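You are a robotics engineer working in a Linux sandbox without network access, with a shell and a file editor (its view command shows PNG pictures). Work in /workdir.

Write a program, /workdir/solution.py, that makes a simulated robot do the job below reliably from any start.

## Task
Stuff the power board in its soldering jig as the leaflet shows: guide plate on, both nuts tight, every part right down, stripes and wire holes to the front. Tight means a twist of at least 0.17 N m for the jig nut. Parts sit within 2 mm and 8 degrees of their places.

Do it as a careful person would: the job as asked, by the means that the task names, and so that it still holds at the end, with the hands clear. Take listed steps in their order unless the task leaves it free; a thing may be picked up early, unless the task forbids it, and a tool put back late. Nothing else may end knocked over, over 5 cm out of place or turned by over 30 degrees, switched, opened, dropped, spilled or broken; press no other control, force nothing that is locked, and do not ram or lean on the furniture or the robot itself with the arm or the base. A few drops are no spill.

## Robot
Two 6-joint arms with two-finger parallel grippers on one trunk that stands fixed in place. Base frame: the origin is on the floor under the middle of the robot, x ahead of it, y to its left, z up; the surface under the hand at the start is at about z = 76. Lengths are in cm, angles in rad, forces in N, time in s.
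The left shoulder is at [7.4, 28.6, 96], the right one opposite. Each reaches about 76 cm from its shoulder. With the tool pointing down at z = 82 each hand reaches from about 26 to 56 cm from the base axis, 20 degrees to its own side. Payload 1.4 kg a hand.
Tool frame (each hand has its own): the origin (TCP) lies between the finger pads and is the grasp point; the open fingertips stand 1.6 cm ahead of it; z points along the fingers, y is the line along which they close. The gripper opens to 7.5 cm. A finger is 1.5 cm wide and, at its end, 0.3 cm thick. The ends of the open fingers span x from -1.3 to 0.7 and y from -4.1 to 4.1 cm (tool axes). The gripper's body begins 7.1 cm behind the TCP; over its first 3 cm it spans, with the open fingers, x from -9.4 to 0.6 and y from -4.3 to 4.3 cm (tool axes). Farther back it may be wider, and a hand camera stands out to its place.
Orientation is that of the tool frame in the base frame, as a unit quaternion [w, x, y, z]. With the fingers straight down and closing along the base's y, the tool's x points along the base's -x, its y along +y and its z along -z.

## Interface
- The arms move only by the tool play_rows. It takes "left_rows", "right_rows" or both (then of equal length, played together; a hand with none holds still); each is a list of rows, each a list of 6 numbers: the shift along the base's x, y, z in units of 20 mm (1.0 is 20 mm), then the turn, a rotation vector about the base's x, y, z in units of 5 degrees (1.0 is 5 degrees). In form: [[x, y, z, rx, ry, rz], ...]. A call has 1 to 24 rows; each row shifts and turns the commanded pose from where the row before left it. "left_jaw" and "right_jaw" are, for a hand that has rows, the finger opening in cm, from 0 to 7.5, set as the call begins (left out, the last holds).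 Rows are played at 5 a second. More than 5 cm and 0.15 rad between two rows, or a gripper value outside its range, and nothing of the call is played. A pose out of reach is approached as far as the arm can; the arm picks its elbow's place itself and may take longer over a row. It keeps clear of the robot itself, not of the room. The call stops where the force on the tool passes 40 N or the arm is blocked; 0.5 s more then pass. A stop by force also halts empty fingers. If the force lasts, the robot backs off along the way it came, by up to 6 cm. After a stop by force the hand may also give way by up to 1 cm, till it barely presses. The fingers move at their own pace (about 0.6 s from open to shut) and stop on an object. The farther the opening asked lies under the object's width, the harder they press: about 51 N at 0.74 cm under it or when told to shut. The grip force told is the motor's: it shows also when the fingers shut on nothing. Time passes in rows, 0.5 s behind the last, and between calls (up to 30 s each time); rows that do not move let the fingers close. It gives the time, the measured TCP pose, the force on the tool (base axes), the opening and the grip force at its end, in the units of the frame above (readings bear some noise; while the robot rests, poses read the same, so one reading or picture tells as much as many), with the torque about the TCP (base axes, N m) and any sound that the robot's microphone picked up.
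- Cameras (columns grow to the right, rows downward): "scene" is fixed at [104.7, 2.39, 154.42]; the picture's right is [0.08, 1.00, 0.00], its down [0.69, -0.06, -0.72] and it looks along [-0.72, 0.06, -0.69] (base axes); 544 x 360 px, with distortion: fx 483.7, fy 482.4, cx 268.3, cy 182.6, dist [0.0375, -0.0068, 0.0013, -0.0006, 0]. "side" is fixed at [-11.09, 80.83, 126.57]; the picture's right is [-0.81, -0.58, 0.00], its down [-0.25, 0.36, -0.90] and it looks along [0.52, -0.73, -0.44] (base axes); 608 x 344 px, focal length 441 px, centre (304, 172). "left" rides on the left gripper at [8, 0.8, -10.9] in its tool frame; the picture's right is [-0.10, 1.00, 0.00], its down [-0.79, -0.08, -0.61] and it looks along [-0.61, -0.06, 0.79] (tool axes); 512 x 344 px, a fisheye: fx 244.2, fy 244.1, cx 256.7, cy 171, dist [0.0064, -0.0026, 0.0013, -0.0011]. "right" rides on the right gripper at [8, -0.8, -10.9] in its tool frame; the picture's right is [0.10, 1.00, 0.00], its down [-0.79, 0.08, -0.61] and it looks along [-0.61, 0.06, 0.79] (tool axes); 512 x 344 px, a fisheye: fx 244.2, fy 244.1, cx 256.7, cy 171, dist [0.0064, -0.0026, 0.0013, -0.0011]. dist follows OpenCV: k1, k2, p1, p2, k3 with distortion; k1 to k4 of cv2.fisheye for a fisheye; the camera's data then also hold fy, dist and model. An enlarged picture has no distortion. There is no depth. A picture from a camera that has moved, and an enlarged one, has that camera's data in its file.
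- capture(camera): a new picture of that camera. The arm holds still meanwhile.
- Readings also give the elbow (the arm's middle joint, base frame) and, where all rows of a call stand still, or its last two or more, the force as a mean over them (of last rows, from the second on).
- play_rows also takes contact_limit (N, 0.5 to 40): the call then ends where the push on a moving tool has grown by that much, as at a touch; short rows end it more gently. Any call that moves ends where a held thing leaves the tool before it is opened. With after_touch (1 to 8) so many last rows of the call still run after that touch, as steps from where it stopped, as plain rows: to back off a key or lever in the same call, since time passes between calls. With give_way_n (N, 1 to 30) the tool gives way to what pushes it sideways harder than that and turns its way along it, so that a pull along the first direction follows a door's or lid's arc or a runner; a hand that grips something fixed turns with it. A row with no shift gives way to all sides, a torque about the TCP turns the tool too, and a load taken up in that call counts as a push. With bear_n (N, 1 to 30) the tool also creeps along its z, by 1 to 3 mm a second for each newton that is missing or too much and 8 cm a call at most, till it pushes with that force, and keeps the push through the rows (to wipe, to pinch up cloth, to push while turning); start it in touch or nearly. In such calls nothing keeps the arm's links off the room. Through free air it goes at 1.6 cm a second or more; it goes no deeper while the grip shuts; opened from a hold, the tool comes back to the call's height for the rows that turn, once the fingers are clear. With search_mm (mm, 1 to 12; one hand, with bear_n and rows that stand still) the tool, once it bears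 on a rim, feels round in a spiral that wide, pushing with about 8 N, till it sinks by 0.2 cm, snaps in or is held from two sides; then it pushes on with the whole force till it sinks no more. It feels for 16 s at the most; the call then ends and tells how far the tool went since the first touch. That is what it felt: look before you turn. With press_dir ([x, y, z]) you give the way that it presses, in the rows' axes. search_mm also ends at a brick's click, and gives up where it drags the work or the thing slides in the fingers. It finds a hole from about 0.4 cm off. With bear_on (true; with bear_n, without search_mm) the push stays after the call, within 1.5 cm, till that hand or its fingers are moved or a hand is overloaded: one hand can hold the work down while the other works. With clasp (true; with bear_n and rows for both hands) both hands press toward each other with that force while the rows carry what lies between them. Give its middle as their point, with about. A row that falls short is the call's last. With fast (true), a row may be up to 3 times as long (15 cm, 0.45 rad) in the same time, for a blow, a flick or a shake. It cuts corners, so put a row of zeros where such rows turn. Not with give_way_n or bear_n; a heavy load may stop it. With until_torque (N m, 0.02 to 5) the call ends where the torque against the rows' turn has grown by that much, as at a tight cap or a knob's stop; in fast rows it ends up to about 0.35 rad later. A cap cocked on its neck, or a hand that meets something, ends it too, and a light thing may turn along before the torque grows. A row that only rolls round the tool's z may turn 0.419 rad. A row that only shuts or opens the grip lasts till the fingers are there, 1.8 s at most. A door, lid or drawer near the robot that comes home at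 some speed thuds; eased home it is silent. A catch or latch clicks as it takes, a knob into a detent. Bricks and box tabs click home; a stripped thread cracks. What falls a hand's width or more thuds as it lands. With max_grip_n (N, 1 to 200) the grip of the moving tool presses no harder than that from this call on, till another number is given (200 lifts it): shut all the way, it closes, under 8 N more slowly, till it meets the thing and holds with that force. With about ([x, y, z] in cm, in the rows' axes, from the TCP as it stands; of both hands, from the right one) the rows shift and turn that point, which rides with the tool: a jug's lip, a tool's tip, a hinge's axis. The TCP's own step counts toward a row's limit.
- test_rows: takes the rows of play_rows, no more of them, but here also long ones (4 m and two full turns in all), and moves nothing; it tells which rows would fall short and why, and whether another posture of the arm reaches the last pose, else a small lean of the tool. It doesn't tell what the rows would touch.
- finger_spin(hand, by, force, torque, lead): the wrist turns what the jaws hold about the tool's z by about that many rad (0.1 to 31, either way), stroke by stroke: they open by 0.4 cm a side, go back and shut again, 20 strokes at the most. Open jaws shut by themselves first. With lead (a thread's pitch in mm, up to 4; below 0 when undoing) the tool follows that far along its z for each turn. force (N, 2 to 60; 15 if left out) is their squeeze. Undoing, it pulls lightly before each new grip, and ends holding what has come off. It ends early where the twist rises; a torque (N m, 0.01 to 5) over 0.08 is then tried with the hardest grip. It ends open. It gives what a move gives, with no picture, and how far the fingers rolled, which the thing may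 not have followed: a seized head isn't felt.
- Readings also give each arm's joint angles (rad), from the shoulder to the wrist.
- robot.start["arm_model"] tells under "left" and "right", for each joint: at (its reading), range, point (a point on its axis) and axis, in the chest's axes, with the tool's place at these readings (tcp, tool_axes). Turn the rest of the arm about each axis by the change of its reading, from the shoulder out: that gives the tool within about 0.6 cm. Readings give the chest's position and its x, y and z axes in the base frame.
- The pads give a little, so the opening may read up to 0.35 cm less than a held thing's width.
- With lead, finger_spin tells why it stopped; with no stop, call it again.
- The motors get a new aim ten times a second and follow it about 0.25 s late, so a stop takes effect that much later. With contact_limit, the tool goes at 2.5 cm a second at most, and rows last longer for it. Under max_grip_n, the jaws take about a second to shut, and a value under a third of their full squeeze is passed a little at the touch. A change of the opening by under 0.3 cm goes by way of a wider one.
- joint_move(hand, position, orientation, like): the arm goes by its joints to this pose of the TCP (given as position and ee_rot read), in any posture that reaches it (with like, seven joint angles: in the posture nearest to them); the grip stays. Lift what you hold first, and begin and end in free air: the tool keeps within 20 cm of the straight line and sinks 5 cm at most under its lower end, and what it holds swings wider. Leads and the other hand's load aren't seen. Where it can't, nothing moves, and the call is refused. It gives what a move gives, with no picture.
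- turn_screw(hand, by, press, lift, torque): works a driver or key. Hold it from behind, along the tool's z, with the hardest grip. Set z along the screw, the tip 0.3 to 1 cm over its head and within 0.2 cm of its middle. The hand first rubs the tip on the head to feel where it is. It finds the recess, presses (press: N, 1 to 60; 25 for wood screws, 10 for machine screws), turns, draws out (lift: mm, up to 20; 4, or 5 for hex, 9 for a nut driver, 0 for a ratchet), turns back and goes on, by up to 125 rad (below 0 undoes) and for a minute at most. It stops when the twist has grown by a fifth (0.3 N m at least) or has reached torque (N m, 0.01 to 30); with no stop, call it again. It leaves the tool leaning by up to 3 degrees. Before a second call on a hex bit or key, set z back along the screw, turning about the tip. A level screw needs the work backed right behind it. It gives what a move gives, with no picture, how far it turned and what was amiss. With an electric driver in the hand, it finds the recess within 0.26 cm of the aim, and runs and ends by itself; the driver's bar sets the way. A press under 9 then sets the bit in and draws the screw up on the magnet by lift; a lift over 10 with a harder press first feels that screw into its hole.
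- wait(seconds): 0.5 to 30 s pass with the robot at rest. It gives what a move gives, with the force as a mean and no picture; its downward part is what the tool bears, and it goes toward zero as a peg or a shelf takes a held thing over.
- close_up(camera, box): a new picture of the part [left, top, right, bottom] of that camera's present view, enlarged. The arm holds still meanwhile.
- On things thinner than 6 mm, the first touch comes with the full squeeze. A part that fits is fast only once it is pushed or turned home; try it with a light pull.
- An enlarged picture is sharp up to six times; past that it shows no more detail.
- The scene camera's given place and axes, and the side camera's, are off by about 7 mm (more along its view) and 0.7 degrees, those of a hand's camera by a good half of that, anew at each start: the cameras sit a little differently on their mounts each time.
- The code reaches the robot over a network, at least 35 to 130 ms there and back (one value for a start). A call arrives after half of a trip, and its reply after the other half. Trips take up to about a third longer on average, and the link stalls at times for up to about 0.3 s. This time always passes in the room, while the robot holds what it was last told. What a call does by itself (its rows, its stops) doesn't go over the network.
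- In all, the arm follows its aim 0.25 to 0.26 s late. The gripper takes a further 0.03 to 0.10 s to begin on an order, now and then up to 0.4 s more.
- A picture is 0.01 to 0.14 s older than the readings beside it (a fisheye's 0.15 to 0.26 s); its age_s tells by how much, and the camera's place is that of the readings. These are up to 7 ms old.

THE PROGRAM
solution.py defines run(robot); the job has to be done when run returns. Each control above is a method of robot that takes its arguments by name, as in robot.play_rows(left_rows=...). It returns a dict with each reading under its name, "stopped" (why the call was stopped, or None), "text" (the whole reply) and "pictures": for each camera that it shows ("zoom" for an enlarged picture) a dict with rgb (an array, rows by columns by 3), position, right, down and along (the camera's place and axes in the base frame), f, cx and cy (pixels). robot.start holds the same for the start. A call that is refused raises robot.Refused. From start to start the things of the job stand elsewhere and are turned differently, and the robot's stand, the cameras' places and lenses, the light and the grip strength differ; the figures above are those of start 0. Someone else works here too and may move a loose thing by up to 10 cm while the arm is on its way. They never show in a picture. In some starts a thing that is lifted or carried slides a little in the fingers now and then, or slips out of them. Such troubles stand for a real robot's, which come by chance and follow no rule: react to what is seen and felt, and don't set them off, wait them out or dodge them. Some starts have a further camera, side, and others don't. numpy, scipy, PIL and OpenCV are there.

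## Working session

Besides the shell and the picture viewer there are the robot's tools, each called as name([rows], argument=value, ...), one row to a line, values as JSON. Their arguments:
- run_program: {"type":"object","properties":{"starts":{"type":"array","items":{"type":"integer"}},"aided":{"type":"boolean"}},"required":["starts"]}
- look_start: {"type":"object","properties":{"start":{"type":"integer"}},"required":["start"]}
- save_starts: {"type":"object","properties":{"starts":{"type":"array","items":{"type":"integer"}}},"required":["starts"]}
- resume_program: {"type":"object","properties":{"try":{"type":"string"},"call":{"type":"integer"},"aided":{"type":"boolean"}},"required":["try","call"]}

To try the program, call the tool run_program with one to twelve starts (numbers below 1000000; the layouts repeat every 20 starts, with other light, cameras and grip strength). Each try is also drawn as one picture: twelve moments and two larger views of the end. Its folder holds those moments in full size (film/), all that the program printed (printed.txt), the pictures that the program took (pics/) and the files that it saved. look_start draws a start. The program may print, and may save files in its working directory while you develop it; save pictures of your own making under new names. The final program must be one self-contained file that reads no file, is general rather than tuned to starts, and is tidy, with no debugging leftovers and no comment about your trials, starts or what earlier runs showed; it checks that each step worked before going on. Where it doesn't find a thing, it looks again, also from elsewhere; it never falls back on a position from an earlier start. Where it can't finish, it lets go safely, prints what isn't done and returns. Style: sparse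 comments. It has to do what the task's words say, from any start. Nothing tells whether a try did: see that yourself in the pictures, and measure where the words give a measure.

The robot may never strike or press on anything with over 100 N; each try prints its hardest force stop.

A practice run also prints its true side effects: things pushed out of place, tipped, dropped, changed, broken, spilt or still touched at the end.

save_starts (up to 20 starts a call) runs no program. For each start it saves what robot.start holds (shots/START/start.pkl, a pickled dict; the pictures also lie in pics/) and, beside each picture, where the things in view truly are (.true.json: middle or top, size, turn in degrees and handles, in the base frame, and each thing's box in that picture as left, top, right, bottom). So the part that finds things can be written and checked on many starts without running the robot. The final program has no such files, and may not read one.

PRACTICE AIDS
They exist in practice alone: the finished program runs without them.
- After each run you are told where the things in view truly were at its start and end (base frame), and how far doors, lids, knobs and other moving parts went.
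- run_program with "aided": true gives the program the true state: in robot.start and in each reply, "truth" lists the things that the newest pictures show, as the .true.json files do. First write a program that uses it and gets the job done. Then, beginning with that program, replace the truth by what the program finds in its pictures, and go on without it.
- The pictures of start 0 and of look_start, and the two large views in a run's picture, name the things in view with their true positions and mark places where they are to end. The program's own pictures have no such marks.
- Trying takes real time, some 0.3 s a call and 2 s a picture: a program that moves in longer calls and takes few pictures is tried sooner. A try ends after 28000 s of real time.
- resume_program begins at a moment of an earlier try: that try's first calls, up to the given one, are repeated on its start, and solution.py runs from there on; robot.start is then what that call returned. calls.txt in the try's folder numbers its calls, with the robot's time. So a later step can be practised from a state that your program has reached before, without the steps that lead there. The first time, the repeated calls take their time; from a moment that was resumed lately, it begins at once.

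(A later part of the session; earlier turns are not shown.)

```bash
cd /workdir && cat src/b_view.py src/c_arm.py
```

```text
class View:
    """An undistorted picture from a hand's camera. Poses given to it map a thing's axes to the camera's."""

    def __init__(self, picture):
        self.rgb = picture["rgb"]
        self.f = picture["f"]
        self.centre = np.array([picture["cx"], picture["cy"]])
        self.size = np.array(self.rgb.shape[1::-1])
        self.smooth = cv2.GaussianBlur(self.rgb.astype(np.float32), (0, 0), 0.7)
        self.hidden = np.zeros(self.rgb.shape[:2], np.uint8)

    def project(self, T, X):
        Y = apply(T, X)
        return Y[..., :2] / np.maximum(Y[..., 2:], 0.5) * self.f + self.centre

    def hide(self, T, X, margin=3):
        hull = cv2.convexHull(np.clip(self.project(T, X), -5000, 5000).astype(np.int32))
        cv2.fillConvexPoly(self.hidden, hull, 1)
        cv2.polylines(self.hidden, [hull], True, 1, 2 * margin)

    def shows(self, u, margin=3):
        inside = ((u > margin) & (u < self.size - 1 - margin)).all(-1)
        i = np.clip(np.rint(u), 0, self.size - 1).astype(int)
        return inside & (self.hidden[i[..., 1], i[..., 0]] == 0)

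    def sample(self, u, image=None):
        u = np.asarray(u, np.float32)
        flat = u.reshape(-1, 2)
        flat = np.resize(flat, (len(flat) // 1024 + 1, 1024, 2))
        image = self.smooth if image is None else image
        out = cv2.remap(image, flat, None, cv2.INTER_LINEAR, borderMode=cv2.BORDER_REPLICATE)
        return out.reshape((-1,) + image.shape[2:])[:u.size // 2].reshape(u.shape[:-1] + image.shape[2:])

    def normals(self, T, edges):
        u = self.project(T, edges[:, :3])
        t = self.project(T, edges[:, :3] + 0.01 * edges[:, 3:6]) - u
        t /= norm(t, axis=1, keepdims=True) + 1e-9
        return u, np.c_[-t[:, 1], t[:, 0]]

    def find_edges(self, T, edges, reach, colour=None, least=2.0):
        """For each model point, the strongest step in the picture along its normal."""
        u, n = self.normals(T, edges)
        s = np.arange(-reach - 1, reach + 1.01, 0.5)
        t = np.c_[n[:, 1], -n[:, 0]]
        spots = u[:, None, None] + n[:, None, None] * s[:, None, None] + t[:, None, None] * np.array([-1.5, 0, 1.5])[:, None]
        profile = self.sample(spots).mean(2)
        if colour is not None:
            profile = np.where(np.abs(edges[:, 6:, None]) == COLOUR, self.sample(spots, colour).mean(2)[..., None], profile)
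        step = profile[:, 2:] - profile[:, :-2]
        power = norm(step, axis=2) * (step.sum(2) * edges[:, 6:] >= 0)
        s = s[1:-1]
        k = np.arange(len(u))
        i = np.argmax((power * np.exp(-0.5 * (s / reach) ** 2))[:, 1:-1], axis=1) + 1
        for _ in range(2):
            i = np.clip(i + (power[k, i + 1] > power[k, i]) - (power[k, i - 1] > power[k, i]), 1, len(s) - 2)
        a, b, c = power[k, i - 1], power[k, i], power[k, i + 1]
        d = s[i] + 0.5 * np.clip(0.5 * (a - c) / np.minimum(a - 2 * b + c, -1e-6), -1, 1)
        seen = self.shows(u)
        found = u + n * d[:, None]
        return found, n, seen, seen & (b > least) & self.shows(found)

    def fit(self, T, model, spread, reaches=(6, 3, 1.5), colour=None, least=2.0, prior=None):
        """Moves T till the model's edges lie on the picture's. Returns it with the share of points that agree."""
        prior = T if prior is None else prior
        weight = 1 / np.maximum(np.asarray(spread, float), 1e-6)
        for reach in reaches:
            edges = model(inv(T)[:3, 3]) if callable(model) else model
            found, n, seen, good = self.find_edges(T, edges, reach, colour, least)
            X, found, n = edges[good, :3], found[good], n[good]
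            for _ in range(4):
                Y = apply(T, X)
                miss = ((Y[:, :2] / Y[:, 2:] * self.f + self.centre - found) * n).sum(1)
                g = np.c_[n, -(n * Y[:, :2]).sum(1) / Y[:, 2]] * self.f / Y[:, 2:] @ T[:3, :3]
                J = np.c_[g, np.cross(X, g)]
                w = 1 / (1 + (miss / max(0.5, reach / 3)) ** 2) / max(0.7, reach / 3) ** 2
                H = J.T @ (J * w[:, None]) + np.diag(weight ** 2)
                T = T @ nudge(-np.linalg.solve(H, J.T @ (w * miss) + weight ** 2 * gap(prior, T)))
        self.covariance = inv(H)
        self.points = int((np.abs(miss) < 1).sum())
        return T, self.points / max(seen.sum(), 12)

    def balance(self, grey):
        """Sorts the pixels by colour, given how the grey of the fingers looks."""
        c = self.smooth / (grey / grey.mean()).astype(np.float32)
        self.redness = np.maximum(c[..., 0] - c[..., 1], 0)
        total = c.sum(2) + 10
        self.tint = np.dstack([3 * (c[..., 0] - c[..., 1]) / total,
                               3 * ((c[..., 0] + c[..., 1]) / 2 - c[..., 2]) / total,
                               0.2 * np.log(total / (grey.sum() + 10), dtype=np.float32)])
        tints = np.array([t for _, t in PALETTE], np.float32)
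        self.labels = np.argmax(self.tint @ tints.T - (tints ** 2).sum(1) / 2, axis=2)

    def where(self, *colours):
        return np.isin([name for name, _ in PALETTE], colours)[self.labels] & (self.hidden == 0)

    def share_of(self, T, points, *colours):
        """The share of these points in sight that have one of the colours."""
        u = self.project(T, points[:, :3])
        u = np.rint(u[self.shows(u)]).astype(int)
        return self.where(*colours)[u[:, 1], u[:, 0]].sum() / max(len(u), 1)

    def contrast(self, *colours):
        """+1 on these colours, -1 on others, 0 where the view is hidden."""
        return cv2.GaussianBlur(2 * self.where(*colours).astype(np.float32) - (self.hidden == 0), (0, 0), 1.0)

    def scan(self, thing, centre, radius, yaws):
        """Level poses at the centre's height where the view is like a thing's stencil of +1 and -1, the best first."""
        n, m = int(radius / thing.cell), int(thing.extent / thing.cell)
        grid = np.stack(np.meshgrid(*[np.arange(-n - m, n + m + 1) * thing.cell] * 2), -1)
        X, image, layers = np.dstack([grid, 0 * grid[..., 0]]) + centre, thing.image(self), []
        for level in thing.levels:
            u = self.project(self.world, X + (0, 0, level))
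            layers.append(self.sample(u, image) * (self.shows(u) & (apply(self.world, X)[..., 2] > 1)))
        top, scores = cv2.GaussianBlur(np.min(layers, 0).astype(np.float32), (0, 0), 3 * thing.cell), []
        for yaw in yaws:
            local = grid[n:-n, n:-n] @ rz(yaw)[:2, :2]
            form = thing.stencil(local[..., 0], local[..., 1]).astype(np.float32)
            form /= 2 * np.where(form > 0, (form > 0).sum(), (form < 0).sum())
            scores.append(cv2.matchTemplate(top, form, cv2.TM_CCORR))
        best = np.max(scores, 0)
        peaks = np.argwhere((best > thing.enough) & (best == cv2.dilate(best, np.ones((15, 15)))))
        return [pose(X[j + m, i + m], rz(yaws[np.argmax([s[j, i] for s in scores])]))
                for j, i in sorted(peaks, key=lambda p: -best[tuple(p)])]


class Trouble(Exception):
    pass


class Chain:
    """An arm's kinematics."""
    JOINTS = [0, 1, 3, 4, 5, 6]

    def __init__(self, model, chest):
        self.at = np.array(model["at"])[self.JOINTS]
        self.limits = np.array(model["range"])[self.JOINTS]
        self.points = apply(chest, np.array(model["point"])[self.JOINTS])
        self.axes = np.array(model["axis"])[self.JOINTS] @ chest[:3, :3].T
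        self.axes /= norm(self.axes, axis=1, keepdims=True)
        self.tool = chest @ pose(model["tcp"], rot(rotvec(np.array(model["tool_axes"]).T)))

    def forward(self, q):
        T, axes, points = np.eye(4), [], []
        for axis, point, angle in zip(self.axes, self.points, q - self.at):
            axes.append(T[:3, :3] @ axis)
            points.append(apply(T, point))
            R = rot(axis * angle)
            T = T @ pose(point - R @ point, R)
        T = T @ self.tool
        return T, np.c_[np.cross(axes, T[:3, 3] - np.array(points)), axes].T

    def solve(self, goal, q):
        """Joint angles for a pose, or None where it is out of comfortable reach."""
        for _ in range(25):
            T, J = self.forward(q)
            miss = np.r_[goal[:3, 3] - T[:3, 3], rotvec(goal[:3, :3] @ T[:3, :3].T)]
            if norm(miss) < 1e-4:
                return q
            step = np.linalg.lstsq(J, miss, rcond=None)[0]
            q = q + step * min(1, 0.4 / np.abs(step).max())
        return None

    def easy(self, q, margin=0.0):
        if q is None:
            return False
        T, _ = self.forward(np.r_[q[:3], self.at[3:]])
        wrist = apply(T @ inv(self.tool), self.points[3])
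        shoulder = apply(self.forward(np.r_[q[0], self.at[1:]])[0] @ inv(self.tool), self.points[1])
        span = norm(self.points[2] - self.points[1]) + norm(self.points[3] - self.points[2])
        within = (q > self.limits[:, 0] + 0.05 + margin) & (q < self.limits[:, 1] - 0.05 - margin)
        return within.all() and norm(wrist - shoulder) < span * (0.985 - 0.1 * margin)


class Arm:
    """Moves one arm against its joints' friction and keeps track of where its tool truly is."""
    PLAY = np.array([3.0, 2.2, 2.5, 3.0, 2.8, 2.5]) * 1e-3
    BAND = np.array([10, 29, 19, 16, 16, 16]) * 1e-3
    SCATTER = np.array([1.0, 2.5, 2.5, 1.8, 1.8, 1.8]) * 1e-3
    STIFFNESS = np.array([80, 80, 80, 10, 10, 10]) * 100.0
    # Spread of the errors in the readings: passing and lasting ones of the joints, of the stand, of the tool.
    ERRORS = np.r_[[0.0025] * 6, [0.04] * 6, 2, 2, 1, 0.012, 0.012, 0.06, [0.2] * 3, [0.008] * 3]
    HUB = pose((45, 0, 80))
    WIDE, MIDDLE, NEAR = [76, 0, 436, 300], [116, 0, 396, 250], [156, 30, 356, 230]

    def __init__(self, robot, side):
        self.robot, self.side = robot, side
        self.way = 1 if side == "left" else -1
        start = robot.start
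        chest = pose(start["chest position"], rot(rotvec(np.array(start["chest axes"]).T)))
        self.chain = Chain(start["arm_model"][side], chest)
        self.q = np.array(start[side + "_joint angles"])[Chain.JOINTS]
        self.errors, self.doubt = np.zeros(24), np.diag(self.ERRORS ** 2)
        J = self.chain.forward(self.q)[1][:3]
        self.doubt[6:12, 6:12] = inv(inv(self.doubt[6:12, 6:12]) + J.T @ J / 0.6 ** 2)
        self.take(start)
        self.command = self.q.copy()
        self.band = self.BAND.copy()
        self.variance = np.array([np.diag([0.01, 0.15 * band]) ** 2 for band in self.band])
        camera = start["pictures"][side]
        axes = rot(rotvec(np.c_[camera["right"], camera["down"], camera["along"]]))
        self.eye = inv(pose(camera["position"], axes)) @ self.tool
        self.grey = self.load = self.local = self.span = None

    def take(self, reply):
        """Notes a reading. The links follow the motors only once the gears' play is taken up."""
        self.reply = reply
        motors = np.array(reply[self.side + "_joint angles"])[Chain.JOINTS]
        before, self.q = self.q, np.clip(self.q, motors - self.PLAY, motors + self.PLAY)
        kept = np.r_[np.exp(-norm(self.q - before) / 0.6 - 0.04 * (self.q != before)), np.ones(18)]
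        self.errors = self.errors * kept
        self.doubt = self.doubt * np.outer(kept, kept) + np.diag((1 - kept ** 2) * self.ERRORS ** 2)
        self.tool = self.place(self.errors)
        self.opening = reply[self.side + "_grip_width"]
        self.squeeze = reply[self.side + "_finger_force"]

    def stand(self, errors):
        return self.HUB @ nudge(errors[12:18]) @ inv(self.HUB)

    def place(self, errors, turn=0):
        return self.stand(errors) @ self.chain.forward(self.q + turn + errors[:6] + errors[6:12])[0] @ nudge(errors[18:])

    def jacobian(self, q, point):
        T, J = self.chain.forward(q + self.errors[6:12])
        turn = rot(self.errors[15:18])
        return np.r_[turn @ (J[:3] + np.cross(J[3:].T, T[:3, :3] @ point).T), turn @ J[3:]]

    def joints(self, T, near):
        offset = self.errors[:6] + self.errors[6:12]
        q = self.chain.solve(inv(self.stand(self.errors)) @ T @ inv(nudge(self.errors[18:])), near + offset)
        return None if q is None else q - offset

    def solved(self, T, near):
        q = self.joints(T, near)
        if not self.chain.easy(q, -0.04):
            raise Trouble("a pose is out of the %s arm's reach" % self.side)
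        return q

    def reaches(self, T, margin=0.05):
        return self.chain.easy(self.joints(T, self.chain.at), margin)

    def observe(self, view, seen, known, unknown=(0, 0, 0, 0, 0, 0)):
        """A Kalman filter for the errors, fed with a thing as seen in a view and its known place."""
        def miss(errors):
            return gap(seen, self.eye @ inv(self.place(errors)) @ known)

        noise = view.covariance + np.diag(np.add(unknown, [0.01] * 3 + [0.0004] * 3) ** 2)
        errors = self.errors
        for attempt in range(3):
            e = miss(errors)
            H = np.array([miss(errors + d) - e for d in np.eye(24) * 1e-5]).T / 1e-5
            if attempt == 0:
                surprise = e @ np.linalg.solve(H @ self.doubt @ H.T + noise, e)
                self.doubt[:6, :6] += np.eye(6) * 0.0007 ** 2 * max(surprise - 10, 0)
            S = H @ self.doubt @ H.T + noise
            gain = self.doubt @ H.T @ inv(S)
            errors = self.errors + gain @ (H @ (errors - self.errors) - e)
        self.doubt = self.doubt - gain @ S @ gain.T
        self.errors, self.doubt = errors, (self.doubt + self.doubt.T) / 2
        self.tool = self.place(errors)
        view.world = self.eye @ inv(self.tool)

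    # Motion

    def play(self, commands, jaw=None, free=True, **options):
        rows, T = [], self.chain.forward(self.command)[0]
        for command in commands:
            N = self.chain.forward(command)[0]
            shift, turn = N[:3, 3] - T[:3, 3], rotvec(N[:3, :3] @ T[:3, :3].T)
            parts = int(max(norm(shift) / 4.8, norm(turn) / 0.145) / (3 if options.get("fast") else 1)) + 1
            rows += [list(np.r_[shift / 2, np.degrees(turn) / 5] / parts)] * parts
            T = N
        if jaw is not None:
            options[self.side + "_jaw"] = float(np.clip(jaw, 0, 7.5))
        before = self.q
        for chunk in np.array_split(rows, (len(rows) - 1) // 24 + 1):
            self.take(self.robot.play_rows(**{self.side + "_rows": chunk.tolist()}, **options))
            if self.load and self.opening < self.span - 0.6:
                self.forget_slack()
                lost, self.load = self.load, None
                raise Trouble("the %s slipped out of the fingers" % lost.name)
            if self.reply["stopped"]:
                self.forget_slack()
                return False
        self.command = np.array(commands[-1])
        self.variance[:, 0, 0] += (norm(self.q - before) * 0.01) ** 2 + 1e-6
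        if free:
            self.learn_slack(self.q - before)
        return True

    def learn_slack(self, travel):
        """A Kalman filter for the middle and the width of each joint's dead band."""
        slack = self.command - self.q
        way = np.sign(slack)
        ran = travel * way > 0.003
        H = np.c_[np.ones(6), way]
        PH = np.einsum("jab,jb->ja", self.variance, H)
        gain = PH * (ran / ((PH * H).sum(1) + (2.2 * self.SCATTER) ** 2 + (0.012 * travel) ** 2))[:, None]
        middle, width = gain.T * (slack - way * self.band)
        self.variance -= gain[:, :, None] * PH[:, None]
        self.variance[:, 1, 1] += (0.01 * self.BAND) ** 2
        self.band = np.clip(self.band + width, 0.6 * self.BAND, 1.6 * self.BAND)
        self.command = self.q + np.clip(slack - middle, -2 * self.band, 2 * self.band)

    def forget_slack(self):
        self.command = self.q.copy()
        self.variance[:, 0, 0] += self.band ** 2

    def route(self, goals, step):
        """Joint angles along straight lines through the goals."""
        path, T = [self.q], self.tool
        for goal in goals:
            turn = rotvec(goal[:3, :3] @ T[:3, :3].T)
            n = int(max(norm(goal[:3, 3] - T[:3, 3]) / step, norm(turn) / min(0.13, 0.1 * step))) + 1
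            for t in np.arange(1, n + 1) / n:
                path.append(self.solved(pose(T[:3, 3] + t * (goal[:3, 3] - T[:3, 3]), rot(turn * t) @ T[:3, :3]), path[-1]))
            T = goal

    def follow(self, path, rest=1, **options):
        """Leads each joint by its dead band, on the side to which it is going."""
        slack, commands = self.command - self.q, []
        anchor = path[0].copy()
        for q in path[1:]:
            going = np.abs(q - anchor) > 0.002
            slack = np.where(going, np.sign(q - anchor) * self.band, np.clip(slack, -self.band, self.band))
            anchor = np.where(going, q, anchor)
            commands.append(q + slack)
        return self.play(commands + commands[-1:] * rest, **options)

    def go(self, *goals, step=2.5, **options):
        return self.follow(self.route(goals, step), **options)

    def miss(self, goal, point, arc=False):
        """What is left to a goal at a point of the tool, in cm and degrees, and how the joints act on that.
        With arc, it leaves out what lowering the shoulder to the goal's height would put right."""
        T, J = self.tool, self.jacobian(self.q, point)
        miss = np.r_[apply(goal, point) - apply(T, point), np.degrees(rotvec(goal[:3, :3] @ T[:3, :3].T))]
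        J, slide = np.r_[J[:3], np.degrees(J[3:])], np.eye(6)
        if arc:
            slide[:, 2] += slide[2] - J[:, 1] / J[2, 1]
        return slide @ miss, slide @ J

    def near(self, goal, within, point, arc=False):
        return (np.abs(self.miss(goal, point, arc)[0]) < within).all()

    def settle(self, goal, within, point, arc=False, tries=4):
        """Nudges as few joints as will do, till a point of the tool is within these cm and degrees of the goal."""
        for _ in range(tries):
            if self.near(goal, within, point, arc):
                return
            miss, J = self.miss(goal, point, arc)
            miss, J = miss / within, (J.T / within).T
            best, change = np.inf, None
            for used in itertools.product((False, True), repeat=6):
                A = J * used
                d = np.linalg.solve(A.T @ A + np.eye(6) * 400, A.T @ miss)
                cost = norm(A @ d - miss) ** 2 + norm(A * self.SCATTER) ** 2 + 400 * norm(d) ** 2
                if any(used) and cost < best:
                    best, change = cost, d
            way, slack = np.sign(change), self.command - self.q
            lead = np.where(way != 0, way * np.maximum(self.band, way * slack), 0.5 * slack)
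            self.play([self.q + change + lead] * 2)

    def shoulder_turn(self, q, height):
        return np.eye(6)[1] * height / self.jacobian(q, PAD)[2, 1]

    def over(self, T, height):
        """The pose from which a dip by this height ends at T."""
        q = self.solved(T, self.q)
        return self.place(self.errors, q + self.shoulder_turn(q, height) - self.q)

    def dip(self, depth):
        """Lowers the tool by the shoulder alone: joints that stick and slip apart would take it off its line."""
        turn = self.shoulder_turn(self.q, -depth)
        steps = np.r_[np.linspace(0, 1, int(depth / 0.3) + 2), 1]
        self.play([self.q + np.sign(turn) * self.band + turn * t for t in steps], free=False)

    def bear(self, steps, point=(0, 0, 0), local=None, free=False, **options):
        """Takes a held thing through steps of (pose, force, rows). The joints' springs give the force at a point of it."""
        path, local = [self.q], self.local if local is None else local
        for T, force, rows in steps:
            q = self.solved(T @ inv(local), path[-1])
            load = self.jacobian(q, apply(local, point))[:3].T @ (rz(yaw_of(T)) @ force)
            path += list(np.linspace(path[-1], q + load / self.STIFFNESS, rows + 1)[1:])
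        return self.follow(np.array(path), free=free, **options)

    def held_off(self, T):
        """How far the held thing is from a pose, in cm and degrees."""
        return gap(T, self.tool @ self.local) * np.r_[1, 1, 1, np.degrees([1, 1, 1])]

    def grip(self, opening, rows=3, **options):
        self.play([self.command] * rows, jaw=opening, free=False, **options)
        self.variance[:, 0, 0] += 0.003 ** 2

    # Sight

    def look(self, box=WIDE):
        view = View(self.robot.close_up(camera=self.side, box=list(box))["pictures"]["zoom"])
        view.world = self.eye @ inv(self.tool)
        if self.grey is not None:
            for way, hull in itertools.product((-1, 1), FINGER_HULLS):
                view.hide(self.eye, (np.array(hull) + (0, self.opening / 2, 0)) * (1, way, 1))
            view.hide(self.eye, GRIPPER_BODY)
            view.balance(self.grey * self.finger_colour(view).mean() / self.grey.mean())
        return view

    def learn_camera(self):
        """Finds the camera's true place on the hand, and its colour cast, from the look of the fingers."""
        self.grey = None
        view = self.look([166, 90, 346, 270])
        edges = finger_edges(self.opening)
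        brightness = np.log(view.smooth.max(2) + 10)
        best = (-np.inf, None)
        for depth in np.arange(-1.6, 1.7, 0.4):
            T = pose((0, 0, depth)) @ self.eye
            u, n = view.normals(T, edges)
            span = np.arange(-50, 51, 2)
            shifts = np.stack(np.meshgrid(span, span), -1).reshape(-1, 1, 2)
            steps = view.sample(shifts + u - 3 * n, brightness) - view.sample(shifts + u + 3 * n, brightness)
            score = np.clip(steps, -0.3, 0.3).mean(1)
            if score.max() > best[0]:
                best = (score.max(), pose(np.r_[shifts[score.argmax(), 0] * 14.5 / view.f, 0]) @ T)
        eye, share = view.fit(best[1], edges, (0.5, 0.5, 0.5, 0.001, 0.001, 0.003), (5, 3, 2, 1.5), least=4)
        if share < 0.8:
            return False
        self.eye = eye
        self.grey = self.finger_colour(view)
        return True

    def finger_colour(self, view):
        spots = [(0.8, way * (self.opening / 2 + y), z) for way in (-1, 1) for y in (0.6, 0.8, 1.0) for z in (-2.8, -3.2, -3.6)]
        return np.median(view.sample(view.project(self.eye, spots)), axis=0)
```

```bash
cd /workdir && cat src/d_job.py; cat g1.py
```

```text
BENCH = 78.0
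FAIR = np.array([0.12, 0.12, 0.2, 1.0, 1.0, 1.0])
LEANS = range(12, 28, 3)
STATIONS = [(44, 10, 90.5), (44, 18, 92), (44, 26, 90.5), (38, 13, 90), (37, 27, 91), (44, 35, 91), (50, 20, 91),
            (40, 3, 91), (31, 18, 91), (50, 28, 90)]


def tipped(home, corner, inward, height, rise):
    """A thing over its place, with one bottom corner low and drawn inward, and the far sides risen."""
    shift = np.r_[-np.sign(corner[:2]) * inward, height]
    slope = rise / (2 * corner[:2])
    return home @ pose(corner + shift, rot([-slope[1], slope[0], 0])) @ pose(-corner)


def shake(T, across, down):
    """Steps that push a thing down and to all sides in turn."""
    return [(T, (across * x, across * y, -down), 2) for x, y in ((1, 0), (0, 1), (-1, 0), (0, -1), (1, 0), (0, 0))]


def turned(axis, height, yaw):
    return raised(axis, height) @ pose(R=rz(yaw))


class Job:
    def __init__(self, robot):
        self.arms = self.left, self.right = Arm(robot, "left"), Arm(robot, "right")
        self.jig, self.board, self.plate = Jig(), Board(), Plate()
        self.datum, self.clear = self.jig, BENCH + 6
        self.wanted = {NUT.name: len(STUDS), **{name: len(windows) for name, windows in WINDOWS.items()}}
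        self.loose, self.missed, self.vacant = [], [], []

    # Getting about

    def aloft(self, arm, T):
        """A pose of the tool, raised till the hand and its load clear everything on the bench."""
        return raised(T, max(0, self.clear + (arm.load.hang if arm.load else 2) - T[2, 3]))

    def park(self, arm):
        arm.go(self.aloft(arm, arm.tool), pose((32, arm.way * 30, 94), DOWN), step=4)

    def travel(self, arm, goal, **options):
        for other in self.arms:
            if other is not arm and other.way * other.tool[1, 3] < 28:
                self.park(other)
        if apart(goal, arm.tool) < 2:
            return arm.go(goal, step=1.2, **options)
        return arm.go(self.aloft(arm, arm.tool), self.aloft(arm, goal), goal, step=3.0, **options)

    def lookout(self, arm, x, y, z, yaw=0.0, jaw=7.5):
        """Brings the hand over a place, leaning out as far as its reach needs."""
        for lean in range(0, 46, 3):
            T = pose((x, y, z), rz(yaw) @ ry(-lean) @ DOWN)
            if arm.reaches(T):
                return self.travel(arm, T, jaw=jaw)

    # Finding things

    def learn(self, arm):
        for x, y, jaw in ((38, 18, 4.5), (40, 10, 3.0), (36, 26, 5.0), (42, 18, 3.5)):
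            self.lookout(arm, x, arm.way * y, 94, jaw=jaw)
            if arm.learn_camera():
                return
        raise Trouble("can't make out the %s hand's fingers" % arm.side)

    def level_by(self, arm, view, seen):
        """Corrects the arm's tilt by a thing that lies level, and gives that thing's place."""
        if seen is None or tilt_of(inv(view.world) @ seen) > 10:
            return None
        arm.observe(view, seen, levelled(inv(view.world) @ seen), (9, 9, 9, 0.001, 0.001, 1))
        return levelled(inv(view.world) @ seen)

    def search(self, thing, yaws=np.arange(0, 360, 4)):
        arm = self.left
        stations = [(38, 18), (38, 36), (38, 2), (30, 26), (30, 8), (42, 48), (44, 26)]
        for x, y in sorted(stations, key=lambda s: norm(arm.tool[:2, 3] - s)):
            self.lookout(arm, x, y, 94)
            view = arm.look()
            thing.place = self.level_by(arm, view, thing.seek(view, np.array([x + 5, y, BENCH]), 24, yaws))
            if thing.place is not None:
                return
        raise Trouble("can't find the " + thing.name)

    def anchor(self, arm, view, slack=0.6, seek=True):
        """Corrects the arm's pose by the jig, or by the guide plate once that is on."""
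        T = self.datum.place
        seen = self.datum.match(view, view.world @ T, slack, slack < 0.7) if slack < 2 else None
        if seen is None and seek:
            seen = self.datum.seek(view, T[:3, 3], 2 * slack + 1, yaw_of(T) + np.arange(-12, 13, 3))
        if seen is not None:
            arm.observe(view, seen, T)
        return seen is not None

    def calibrate(self, arm):
        """Looks at the jig from several sides."""
        done = 0
        for x, y, z, yaw in ((-7, 6, 11, 0), (-6, -3, 9, 0), (-2, 9, 8, -30), (-9, 1, 8, 20), (-3, 4, 13, 0), (-8, 9, 14, 0)):
            self.lookout(arm, *self.datum.place[:3, 3] + (x, arm.way * y, z), arm.way * yaw)
            done += self.anchor(arm, arm.look(), (4, 1.5, 0.8)[min(done, 2)])
            if done == 4:
                return
        if done < 2:
            raise Trouble("lost sight of the jig")

    def spot(self, view, kind, x, y, radius):
        """The places near a point where a view shows a loose small thing of a kind."""
        plate, places = self.plate.place, []
        for T in view.scan(kind, np.array([x, y, plate[2, 3] + kind.rests]), radius, yaw_of(plate) + kind.yaws)[:8]:
            seen = kind.match(view, view.world @ T, 0.4)
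            if seen is not None and not inside(*gap(plate, inv(view.world) @ seen)[:2], 0, 0, 30, 17):
                places.append(levelled(inv(view.world) @ seen))
        return places

    def pieces(self, kind, among=None):
        return [piece for piece in (self.loose if among is None else among) if piece.name == kind.name]

    def doubts(self, piece):
        return sum(apart(piece.place, other.place) < 1.5 for other in self.pieces(piece, self.missed))

    def take_stock(self, kind):
        """Looks over the bench till it knows of enough loose things of a kind, and notes the others on its way."""
        missed = self.pieces(kind, self.missed)
        likely = missed[-1].place[:2, 3] if missed else apply(self.plate.place, kind.likely)[:2]
        stations = [(arm, (x, arm.way * y, z)) for arm in self.arms for x, y, z in STATIONS]
        for arm, station in sorted(stations, key=lambda s: norm(likely - s[1][:2])):
            if sum(not self.doubts(piece) for piece in self.pieces(kind)) >= self.wanted[kind.name]:
                return
            self.lookout(arm, *station)
            view = arm.look()
            self.anchor(arm, view, seek=False)
            for other in [NUT] + PARTS:
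                for T in self.spot(view, other, *station[:2], 15) if self.wanted[other.name] else ():
                    if all(apart(T, piece.place) > 1.5 for piece in self.pieces(other)):
                        self.loose.append(other.at(T))
        if not self.pieces(kind):
            raise Trouble("can't find a " + kind.name)

    def sight_large(self, arm, thing):
        view, before = arm.look(Arm.MIDDLE), thing.place
        seen = thing.match(view, view.world @ before, 0.8)
        if seen is None:
            seen = thing.seek(view, before[:3, 3], 14, np.arange(0, 360, 4))
        thing.place = self.level_by(arm, view, seen)
        if thing.place is None or norm(gap(before, thing.place)[:3]) > 1.5:
            raise Trouble("the %s isn't where it was" % thing.name)

    def sight_small(self, arm, piece):
        view = arm.look(Arm.MIDDLE)
        self.anchor(arm, view, seek=False)
        seen = piece.match(view, view.world @ piece.place, 0.5)
        places = self.spot(view, piece, *piece.place[:2, 3], 1.5) if seen is None else [levelled(inv(view.world) @ seen)]
        if not places:
            self.missed.append(piece)
            raise Trouble("a %s isn't where it was" % piece.name)
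        piece.place = places[0]

    # Handling

    def pick(self, arm, thing, grasp):
        small = isinstance(thing, Block)
        if thing in self.loose:
            self.loose.remove(thing)
        for height in thing.looks:
            self.travel(arm, raised(thing.place, height) @ grasp, jaw=thing.length + 2.0)
            (self.sight_small if small else self.sight_large)(arm, thing)
        arm.go(thing.place @ grasp, step=0.6)
        arm.settle(thing.place @ grasp, FAIR, PAD)
        local = inv(arm.tool) @ thing.place
        arm.grip(0)
        if not -0.55 < arm.opening - thing.length < 0.3:
            arm.grip(thing.length + 2.0)
            raise Trouble("the fingers missed the " + thing.name)
        if small:
            # The pads centre a small thing, and turn it till its ends lie flat on them.
            skew = np.cross(local[:3, 0], grasp[0, :3])
            skew -= thing.round_ * (skew @ local[:3, 2]) * local[:3, 2]
            local = pose(local[:3, 3] * (1, 0, 1), rot(skew) @ local[:3, :3])
        arm.load, arm.local, arm.span = thing, local, arm.opening
        arm.go(self.aloft(arm, arm.tool), step=1.5)
        if small:
            self.check_load(arm, arm.look(Arm.NEAR))

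    def check_load(self, arm, view):
        seen = arm.load.match_held(view, arm.eye @ arm.local)
        if seen is not None:
            arm.local = inv(arm.eye) @ seen
        arm.load.hide(view, arm.eye @ arm.local)

    def glance(self, arm):
        """Looks how the load sits in the hand, and where the hand is over the jig."""
        view = arm.look(Arm.MIDDLE if isinstance(arm.load, Block) else Arm.WIDE)
        self.check_load(arm, view)
        self.anchor(arm, view)

    def line_up(self, arm, landing, height, within, point=(0, 0, 0)):
        """Brings the held thing to where a dip by this height lands a point of it within these cm and degrees."""
        if apart(arm.tool @ arm.local, landing) > 3:
            self.travel(arm, self.aloft(arm, landing @ inv(arm.local)))
            self.glance(arm)
        for attempt in range(4):
            goal, spot = arm.over(landing @ inv(arm.local), height), apply(arm.local, point)
            if attempt == 0:
                arm.go(goal, step=0.8)
            elif arm.near(goal, 1.4 * np.array(within), spot, arc=True):
                return
            arm.settle(goal, np.array(within), spot, arc=True)
            self.glance(arm)

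    def let_go(self, arm, play, height):
        arm.load = None
        arm.go(arm.tool, free=False, rest=0)
        arm.grip(arm.opening + play)
        arm.go(raised(arm.tool, height), step=1.0)

    def put_down(self, arm, T):
        thing = arm.load
        self.travel(arm, self.aloft(arm, T @ inv(arm.local)))
        arm.go(raised(T, 0.8) @ inv(arm.local), step=1.2)
        arm.bear([(T, (0, 0, 0), 3), (T, (0, 0, -2.5), 3)])
        thing.place = levelled(arm.tool @ arm.local)
        self.let_go(arm, 2.0, 3)
        if isinstance(thing, Block):
            self.loose.append(thing)

    def put_back(self):
        for arm in self.arms:
            if arm.load:
                self.put_down(arm, arm.load.place)

    def persist(self, step, *args):
        """Tries a step again where it goes wrong."""
        for left in range(4, -1, -1):
            try:
                return step(*args)
            except Trouble as trouble:
                if not left:
                    raise
                print("Trying again:", trouble)
                self.put_back()

    # The leaflet's steps

    def survey(self):
        self.learn(self.right)
        self.learn(self.left)
        self.search(self.jig, np.arange(-150, -29, 4))
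        self.clear = self.jig.place[2, 3] + 4.2
        self.calibrate(self.left)

    def seat_board(self):
        arm, board, corner = self.left, self.board, np.array([-10, -6.5, -0.16])
        if board.place is None:
            self.search(board)
        self.pick(arm, board, board.grasp)
        home = raised(self.jig.place, -0.4)
        for _ in range(3):
            self.line_up(arm, tipped(home, corner, 0.22, 0.5, 0.65), 0.6, (0.1, 0.1, 0.25, 0.5, 0.8, 0.4))
            arm.dip(1.3)
            arm.bear([(tipped(home, corner, 0.1, -0.05, 0.65), (0, 0, -2), 2), (tipped(home, corner, 0, 0, 0.5), (-3, -3, -2), 4),
                      (home, (-3, -3, -4), 5), (home, (0, 0, -5), 3)])
            self.glance(arm)
            if (np.abs(arm.held_off(home)) < (0.25, 0.25, 0.15, 0.6, 0.45, 0.8)).all():
                return self.let_go(arm, 2.0, 5)
        raise Trouble("the board won't go down into the jig")

    def fit_plate(self):
        arm, plate = self.left, self.plate
        if plate.place is None:
            self.search(plate)
        self.pick(arm, plate, plate.grasp)
        home = raised(self.jig.place, 0.33)
        for _ in range(4):
            self.line_up(arm, raised(home, 2.0), 1.0, (0.06, 0.06, 0.25, 0.4, 0.8, 0.25))
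            arm.dip(1.9)
            if arm.held_off(home)[2] > 1.2:
                arm.bear(shake(raised(home, 1.4), 1.5, 1.5))
            for _ in range(3):
                if 0.2 < arm.held_off(home)[2] < 1.5:
                    arm.bear([(raised(home, max(0, arm.held_off(home)[2] - 1.2)), (0, 0, 0), 3)] + shake(home, 2, 3))
            self.glance(arm)
            if (np.abs(arm.held_off(home)) < (0.25, 0.25, 0.3, 1.0, 0.8, 1.0)).all():
                break
            arm.go(raised(arm.tool, 3 - arm.held_off(home)[2]), step=0.6)
        else:
            raise Trouble("the guide plate won't go down over the studs")
        self.let_go(arm, 2.0, 5)
        plate.place, plate.blocks = home, plate.blocks + [(*SINK, 2.6 + BOARD_TOP)]
        self.sight_large(arm, plate)
        self.datum = plate

    def turning_room(self, axis):
        """The arm, lean and range of yaws that make the longest stroke about a stud."""
        best = (0,)
        for arm, lean in itertools.product(self.arms, (10, 20)):
            def fits(yaw):
                return all(arm.reaches(turned(axis, z, yaw) @ NUT.pinch(lean), 0.03) for z in (1.2, 3.0))

            ends = [list(itertools.takewhile(fits, range(0, way * 130, way * 5))) for way in (1, -1)]
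            if ends[0] and ends[0][-1] - ends[1][-1] - lean > best[0]:
                best = (ends[0][-1] - ends[1][-1] - lean, arm, lean, ends[0][-1], ends[1][-1])
        if best[0] < 30:
            raise Trouble("a stud is out of reach")
        return best[1:]

    def start_nut(self, axis, arm, lean, first, last):
        """Sets a nut on a stud and turns it till a light pull doesn't lift it."""
        self.take_stock(NUT)
        nut = min(self.pieces(NUT), key=lambda piece: (self.doubts(piece), apart(piece.place, axis)))
        self.pick(arm, nut, nut.pinch(lean))
        start = min(first - 10, last + 120)
        for _ in range(4):
            self.line_up(arm, turned(axis, 2.6, start), 0.6, (0.05, 0.05, 0.25, 1.0, 1.0, 4.0))
            arm.dip(1.4)
            arm.bear(shake(turned(axis, 2.1, start), 1.5, 3))
            say('nut down', arm.held_off(turned(axis, 0, start)))
            arm.bear([(turned(axis, 2.1, yaw), (0, 0, -3), 1) for yaw in np.linspace(start, last, 12)])
            say('nut turned', arm.held_off(turned(axis, 0, last)))
            arm.bear([(turned(axis, 2.1, last), (0, 0, 4), 4)])
            say('nut pulled', arm.held_off(turned(axis, 0, last)))
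            if (np.abs(arm.held_off(turned(axis, 2.0, last))[:3]) < 0.35).all():
                arm.bear([(turned(axis, 2.1, last), (0, 0, 0), 3)])
                arm.load = None
                self.wanted[NUT.name] -= 1
                return
            arm.go(turned(axis, 3.3, last) @ inv(arm.local), step=0.6)
        raise Trouble("the nut won't start on its stud")

    def regrip(self, axis, height, arm, lean, first, last):
        """Opens the hand, swings it back round a nut, and gives the nut's height."""
        grasp = NUT.pinch(lean)
        arm.grip(NUT.length + 2, rows=2)
        swing = [(turned(axis, height + 0.5, yaw), (0, 0, 0), 1) for yaw in np.linspace(last, first, (first - last) // 22 + 2)]
        arm.bear(swing + [(turned(axis, height, first), (0, 0, 0), 2)], local=inv(grasp), free=True, fast=True)
        view = arm.look(Arm.MIDDLE)
        self.anchor(arm, view)
        seen = NUT.fit(view, view.world @ raised(axis, height), (0.03, 0.03, 0.3, 0.002, 0.002, 0.002))
        say('nut', seen is not None and gap(axis, inv(view.world) @ seen)[:3])
        if seen is not None:
            height = gap(axis, inv(view.world) @ seen)[2]
        arm.settle(turned(axis, height, first) @ grasp, np.array([0.25, 0.25, 0.15, 2, 2, 4]), PAD, tries=3)
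        return height

    def twist(self, arm, axis, height, first, last, step, **options):
        """Turns the nut in the fingers, and gives the twist at the end."""
        steps = [(turned(axis, height, yaw), (0, 0, 0), 1) for yaw in np.linspace(first, last, int((first - last) / step) + 2)]
        arm.bear(steps, local=inv(arm.tool) @ turned(axis, height, first), **options)
        return arm.reply[arm.side + "_wrist_torque"][2]

    def least_lean(self, arm, kind, *places):
        for lean in LEANS:
            grasps = [T @ kind.pinch(lean) for T in places]
            if all(arm.reaches(T) and arm.reaches(raised(T, self.clear + kind.hang - T[2, 3])) for T in grasps):
                return lean
        return np.inf

    def best_way(self, kind, goal):
        """The least lean, and the arm and the piece, for taking a loose part to a place."""
        ways = [(self.least_lean(arm, kind, piece.place, goal), arm, piece) for arm in self.arms for piece in self.pieces(kind)]
        return min(ways, key=lambda way: way[0] + 20 * self.doubts(way[2]))

    def pass_on(self, kind, home):
        """Sets a part down on a free spot of the foam from where the other arm can take it home."""
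        def effort(spot):
            onward = min(self.least_lean(arm, kind, raised(spot, kind.height), home) for arm in self.arms)
            return onward if np.isinf(onward) else onward + self.best_way(kind, raised(spot, kind.height))[0]

        spot = min(self.vacant, key=effort, default=None)
        if spot is None or np.isinf(effort(spot)):
            raise Trouble("no arm reaches both a %s and its window" % kind.name)
        goal = raised(spot, kind.height)
        lean, arm, piece = self.best_way(kind, goal)
        self.pick(arm, piece, piece.pinch(lean))
        self.travel(arm, self.aloft(arm, goal @ inv(arm.local)))
        view = arm.look(Arm.MIDDLE)
        self.check_load(arm, view)
        self.anchor(arm, view, seek=False)
        room = np.vstack([outline(0, 0, kind.length * k, kind.width * k, 0) for k in (0.3, 0.7, 1.1)])
        if view.share_of(view.world @ spot, room, "pink", "brown") < 0.9:
            self.vacant = [other for other in self.vacant if other is not spot]
            raise Trouble("something stands on the spot for the " + kind.name)
        self.put_down(arm, goal)

    def insert(self, arm, home):
        """Dips one corner of the held part into its window, pushes it into the window's corner and rights it."""
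        part = arm.load
        corner = np.r_[np.array([-arm.way * part.length, -part.width]) * (0.354 if part.round_ else 0.5), -part.height]
        rise, side = 0.1 + 0.1 * np.abs(corner[:2]), -arm.way
        for inward in (0.22, 0.35, 0.15):
            landing = tipped(home, corner, inward, -BOARD_TOP - 0.8 * rise.min(), rise)
            self.line_up(arm, landing, 0.8, (0.07, 0.07, 0.25, 1.5, 1.5, 0.7), corner)
            arm.dip(1.2)
            note(arm, 'dipped', home, corner)
            caught = tipped(home, corner, 0, 0.45, rise)
            arm.bear([(caught, (4 * side, 0, -1), 3), (caught, (3 * side, -4, -1), 3)], corner)
            note(arm, 'pushed', home, corner)
            arm.bear([(raised(home, 0.4), (2 * side, -2, -2), 3), (home, (0, 0, -3), 3)], corner)
            note(arm, 'pressed', home, corner)
            for _ in range(2):
                off = arm.held_off(home)
                if off[2] > 0.15 and norm(off[:2]) < 0.4:
                    arm.bear(shake(home, 2.5, 3), (0, 0, -part.height))
                    note(arm, 'shaken', home, corner)
            if (np.abs(arm.held_off(home)[:3]) < 0.3).all():
                return
            arm.go(raised(arm.tool, 1.5), step=0.6)
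        raise Trouble("the %s won't go into its window" % part.name)

    def seated(self, arm, kind, home):
        view = arm.look(Arm.MIDDLE)
        self.anchor(arm, view)
        seen = kind.fit(view, view.world @ home, (0.15, 0.15, 0.4, 0.002, 0.002, kind.yaw_spread), 0.9)
        say('seated', seen is not None and gap(home, inv(view.world) @ seen) * [1, 1, 1, 57, 57, 57])
        return seen is not None and (np.abs(gap(home, inv(view.world) @ seen)) < (0.2, 0.2, 0.2, 1, 1, 0.14)).all()

    def fit_part(self, kind, window):
        home = self.plate.place @ pose((*window, BOARD_TOP + kind.height))
        self.take_stock(kind)
        if np.isinf(self.best_way(kind, home)[0]):
            self.pass_on(kind, home)
        lean, arm, piece = self.best_way(kind, home)
        if np.isinf(lean):
            raise Trouble("no arm reaches both a %s and its window" % kind.name)
        self.pick(arm, piece, piece.pinch(lean))
        self.insert(arm, home)
        self.let_go(arm, 0.8, 2.5)
        self.vacant.append(pose((*piece.place[:2, 3], self.plate.place[2, 3] + FOAM_TOP), self.plate.place[:3, :3]))
        self.plate.blocks.append((*window, kind.length, kind.width, BOARD_TOP + kind.height))
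        self.wanted[kind.name] -= 1
        return self.seated(arm, kind, home), arm.side, lean
def prefix(job):
    job.persist(job.survey)
    job.persist(job.seat_board); tell('board done')
    job.persist(job.fit_plate); tell('plate done', gap(raised(job.jig.place,0.33), job.plate.place)*[1,1,1,57,57,57])
    job.calibrate(job.right)
def nut_test(job, stud):
    axis = job.plate.place @ pose((*stud, 0))
    room = arm, lean, first, last = job.turning_room(axis)
    tell(arm.side, lean, first, last)
    job.persist(job.start_nut, axis, *room)
    height = 2.0; out = []
    for i in range(30):
        height = job.regrip(axis, height, *room)
        arm.grip(2.2, rows=2)
        t = job.twist(arm, axis, height, first, last, 16, fast=True)
        say('stroke', i, height, t, arm.squeeze, arm.opening); out.append('%.2f/%.2f' % (height, t))
        if t > 0.22 and height < 1.45: break
    tell('strokes', ' '.join(out), arm.squeeze)
    height = job.regrip(axis, height, *room)
    y = first; out = []
    for jaw in (2.3, 2.2, 2.1, 2.0, 1.85, 1.7, 0)[:4 if stud is STUDS[1] else 7]:
        arm.grip(3.2, rows=2); arm.grip(jaw, rows=3)
        t = job.twist(arm, axis, height, y, y - 24, 4); y -= 24
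        out.append('%.2f: %.2f Nm %.0f N;' % (jaw, t, arm.squeeze))
    tell('tight', ' '.join(out))
    arm.grip(4.4); arm.go(raised(arm.tool, 3)); arm.look(Arm.MIDDLE)
def script(job):
    prefix(job)
    if Dev.robot.start['left_position'][1] > 7.5:
        for stud in STUDS: nut_test(job, stud)
        return
    for kind in PARTS:
        for window in WINDOWS[kind.name]:
            tell(kind.name, window, job.persist(job.fit_part, kind, window))
```

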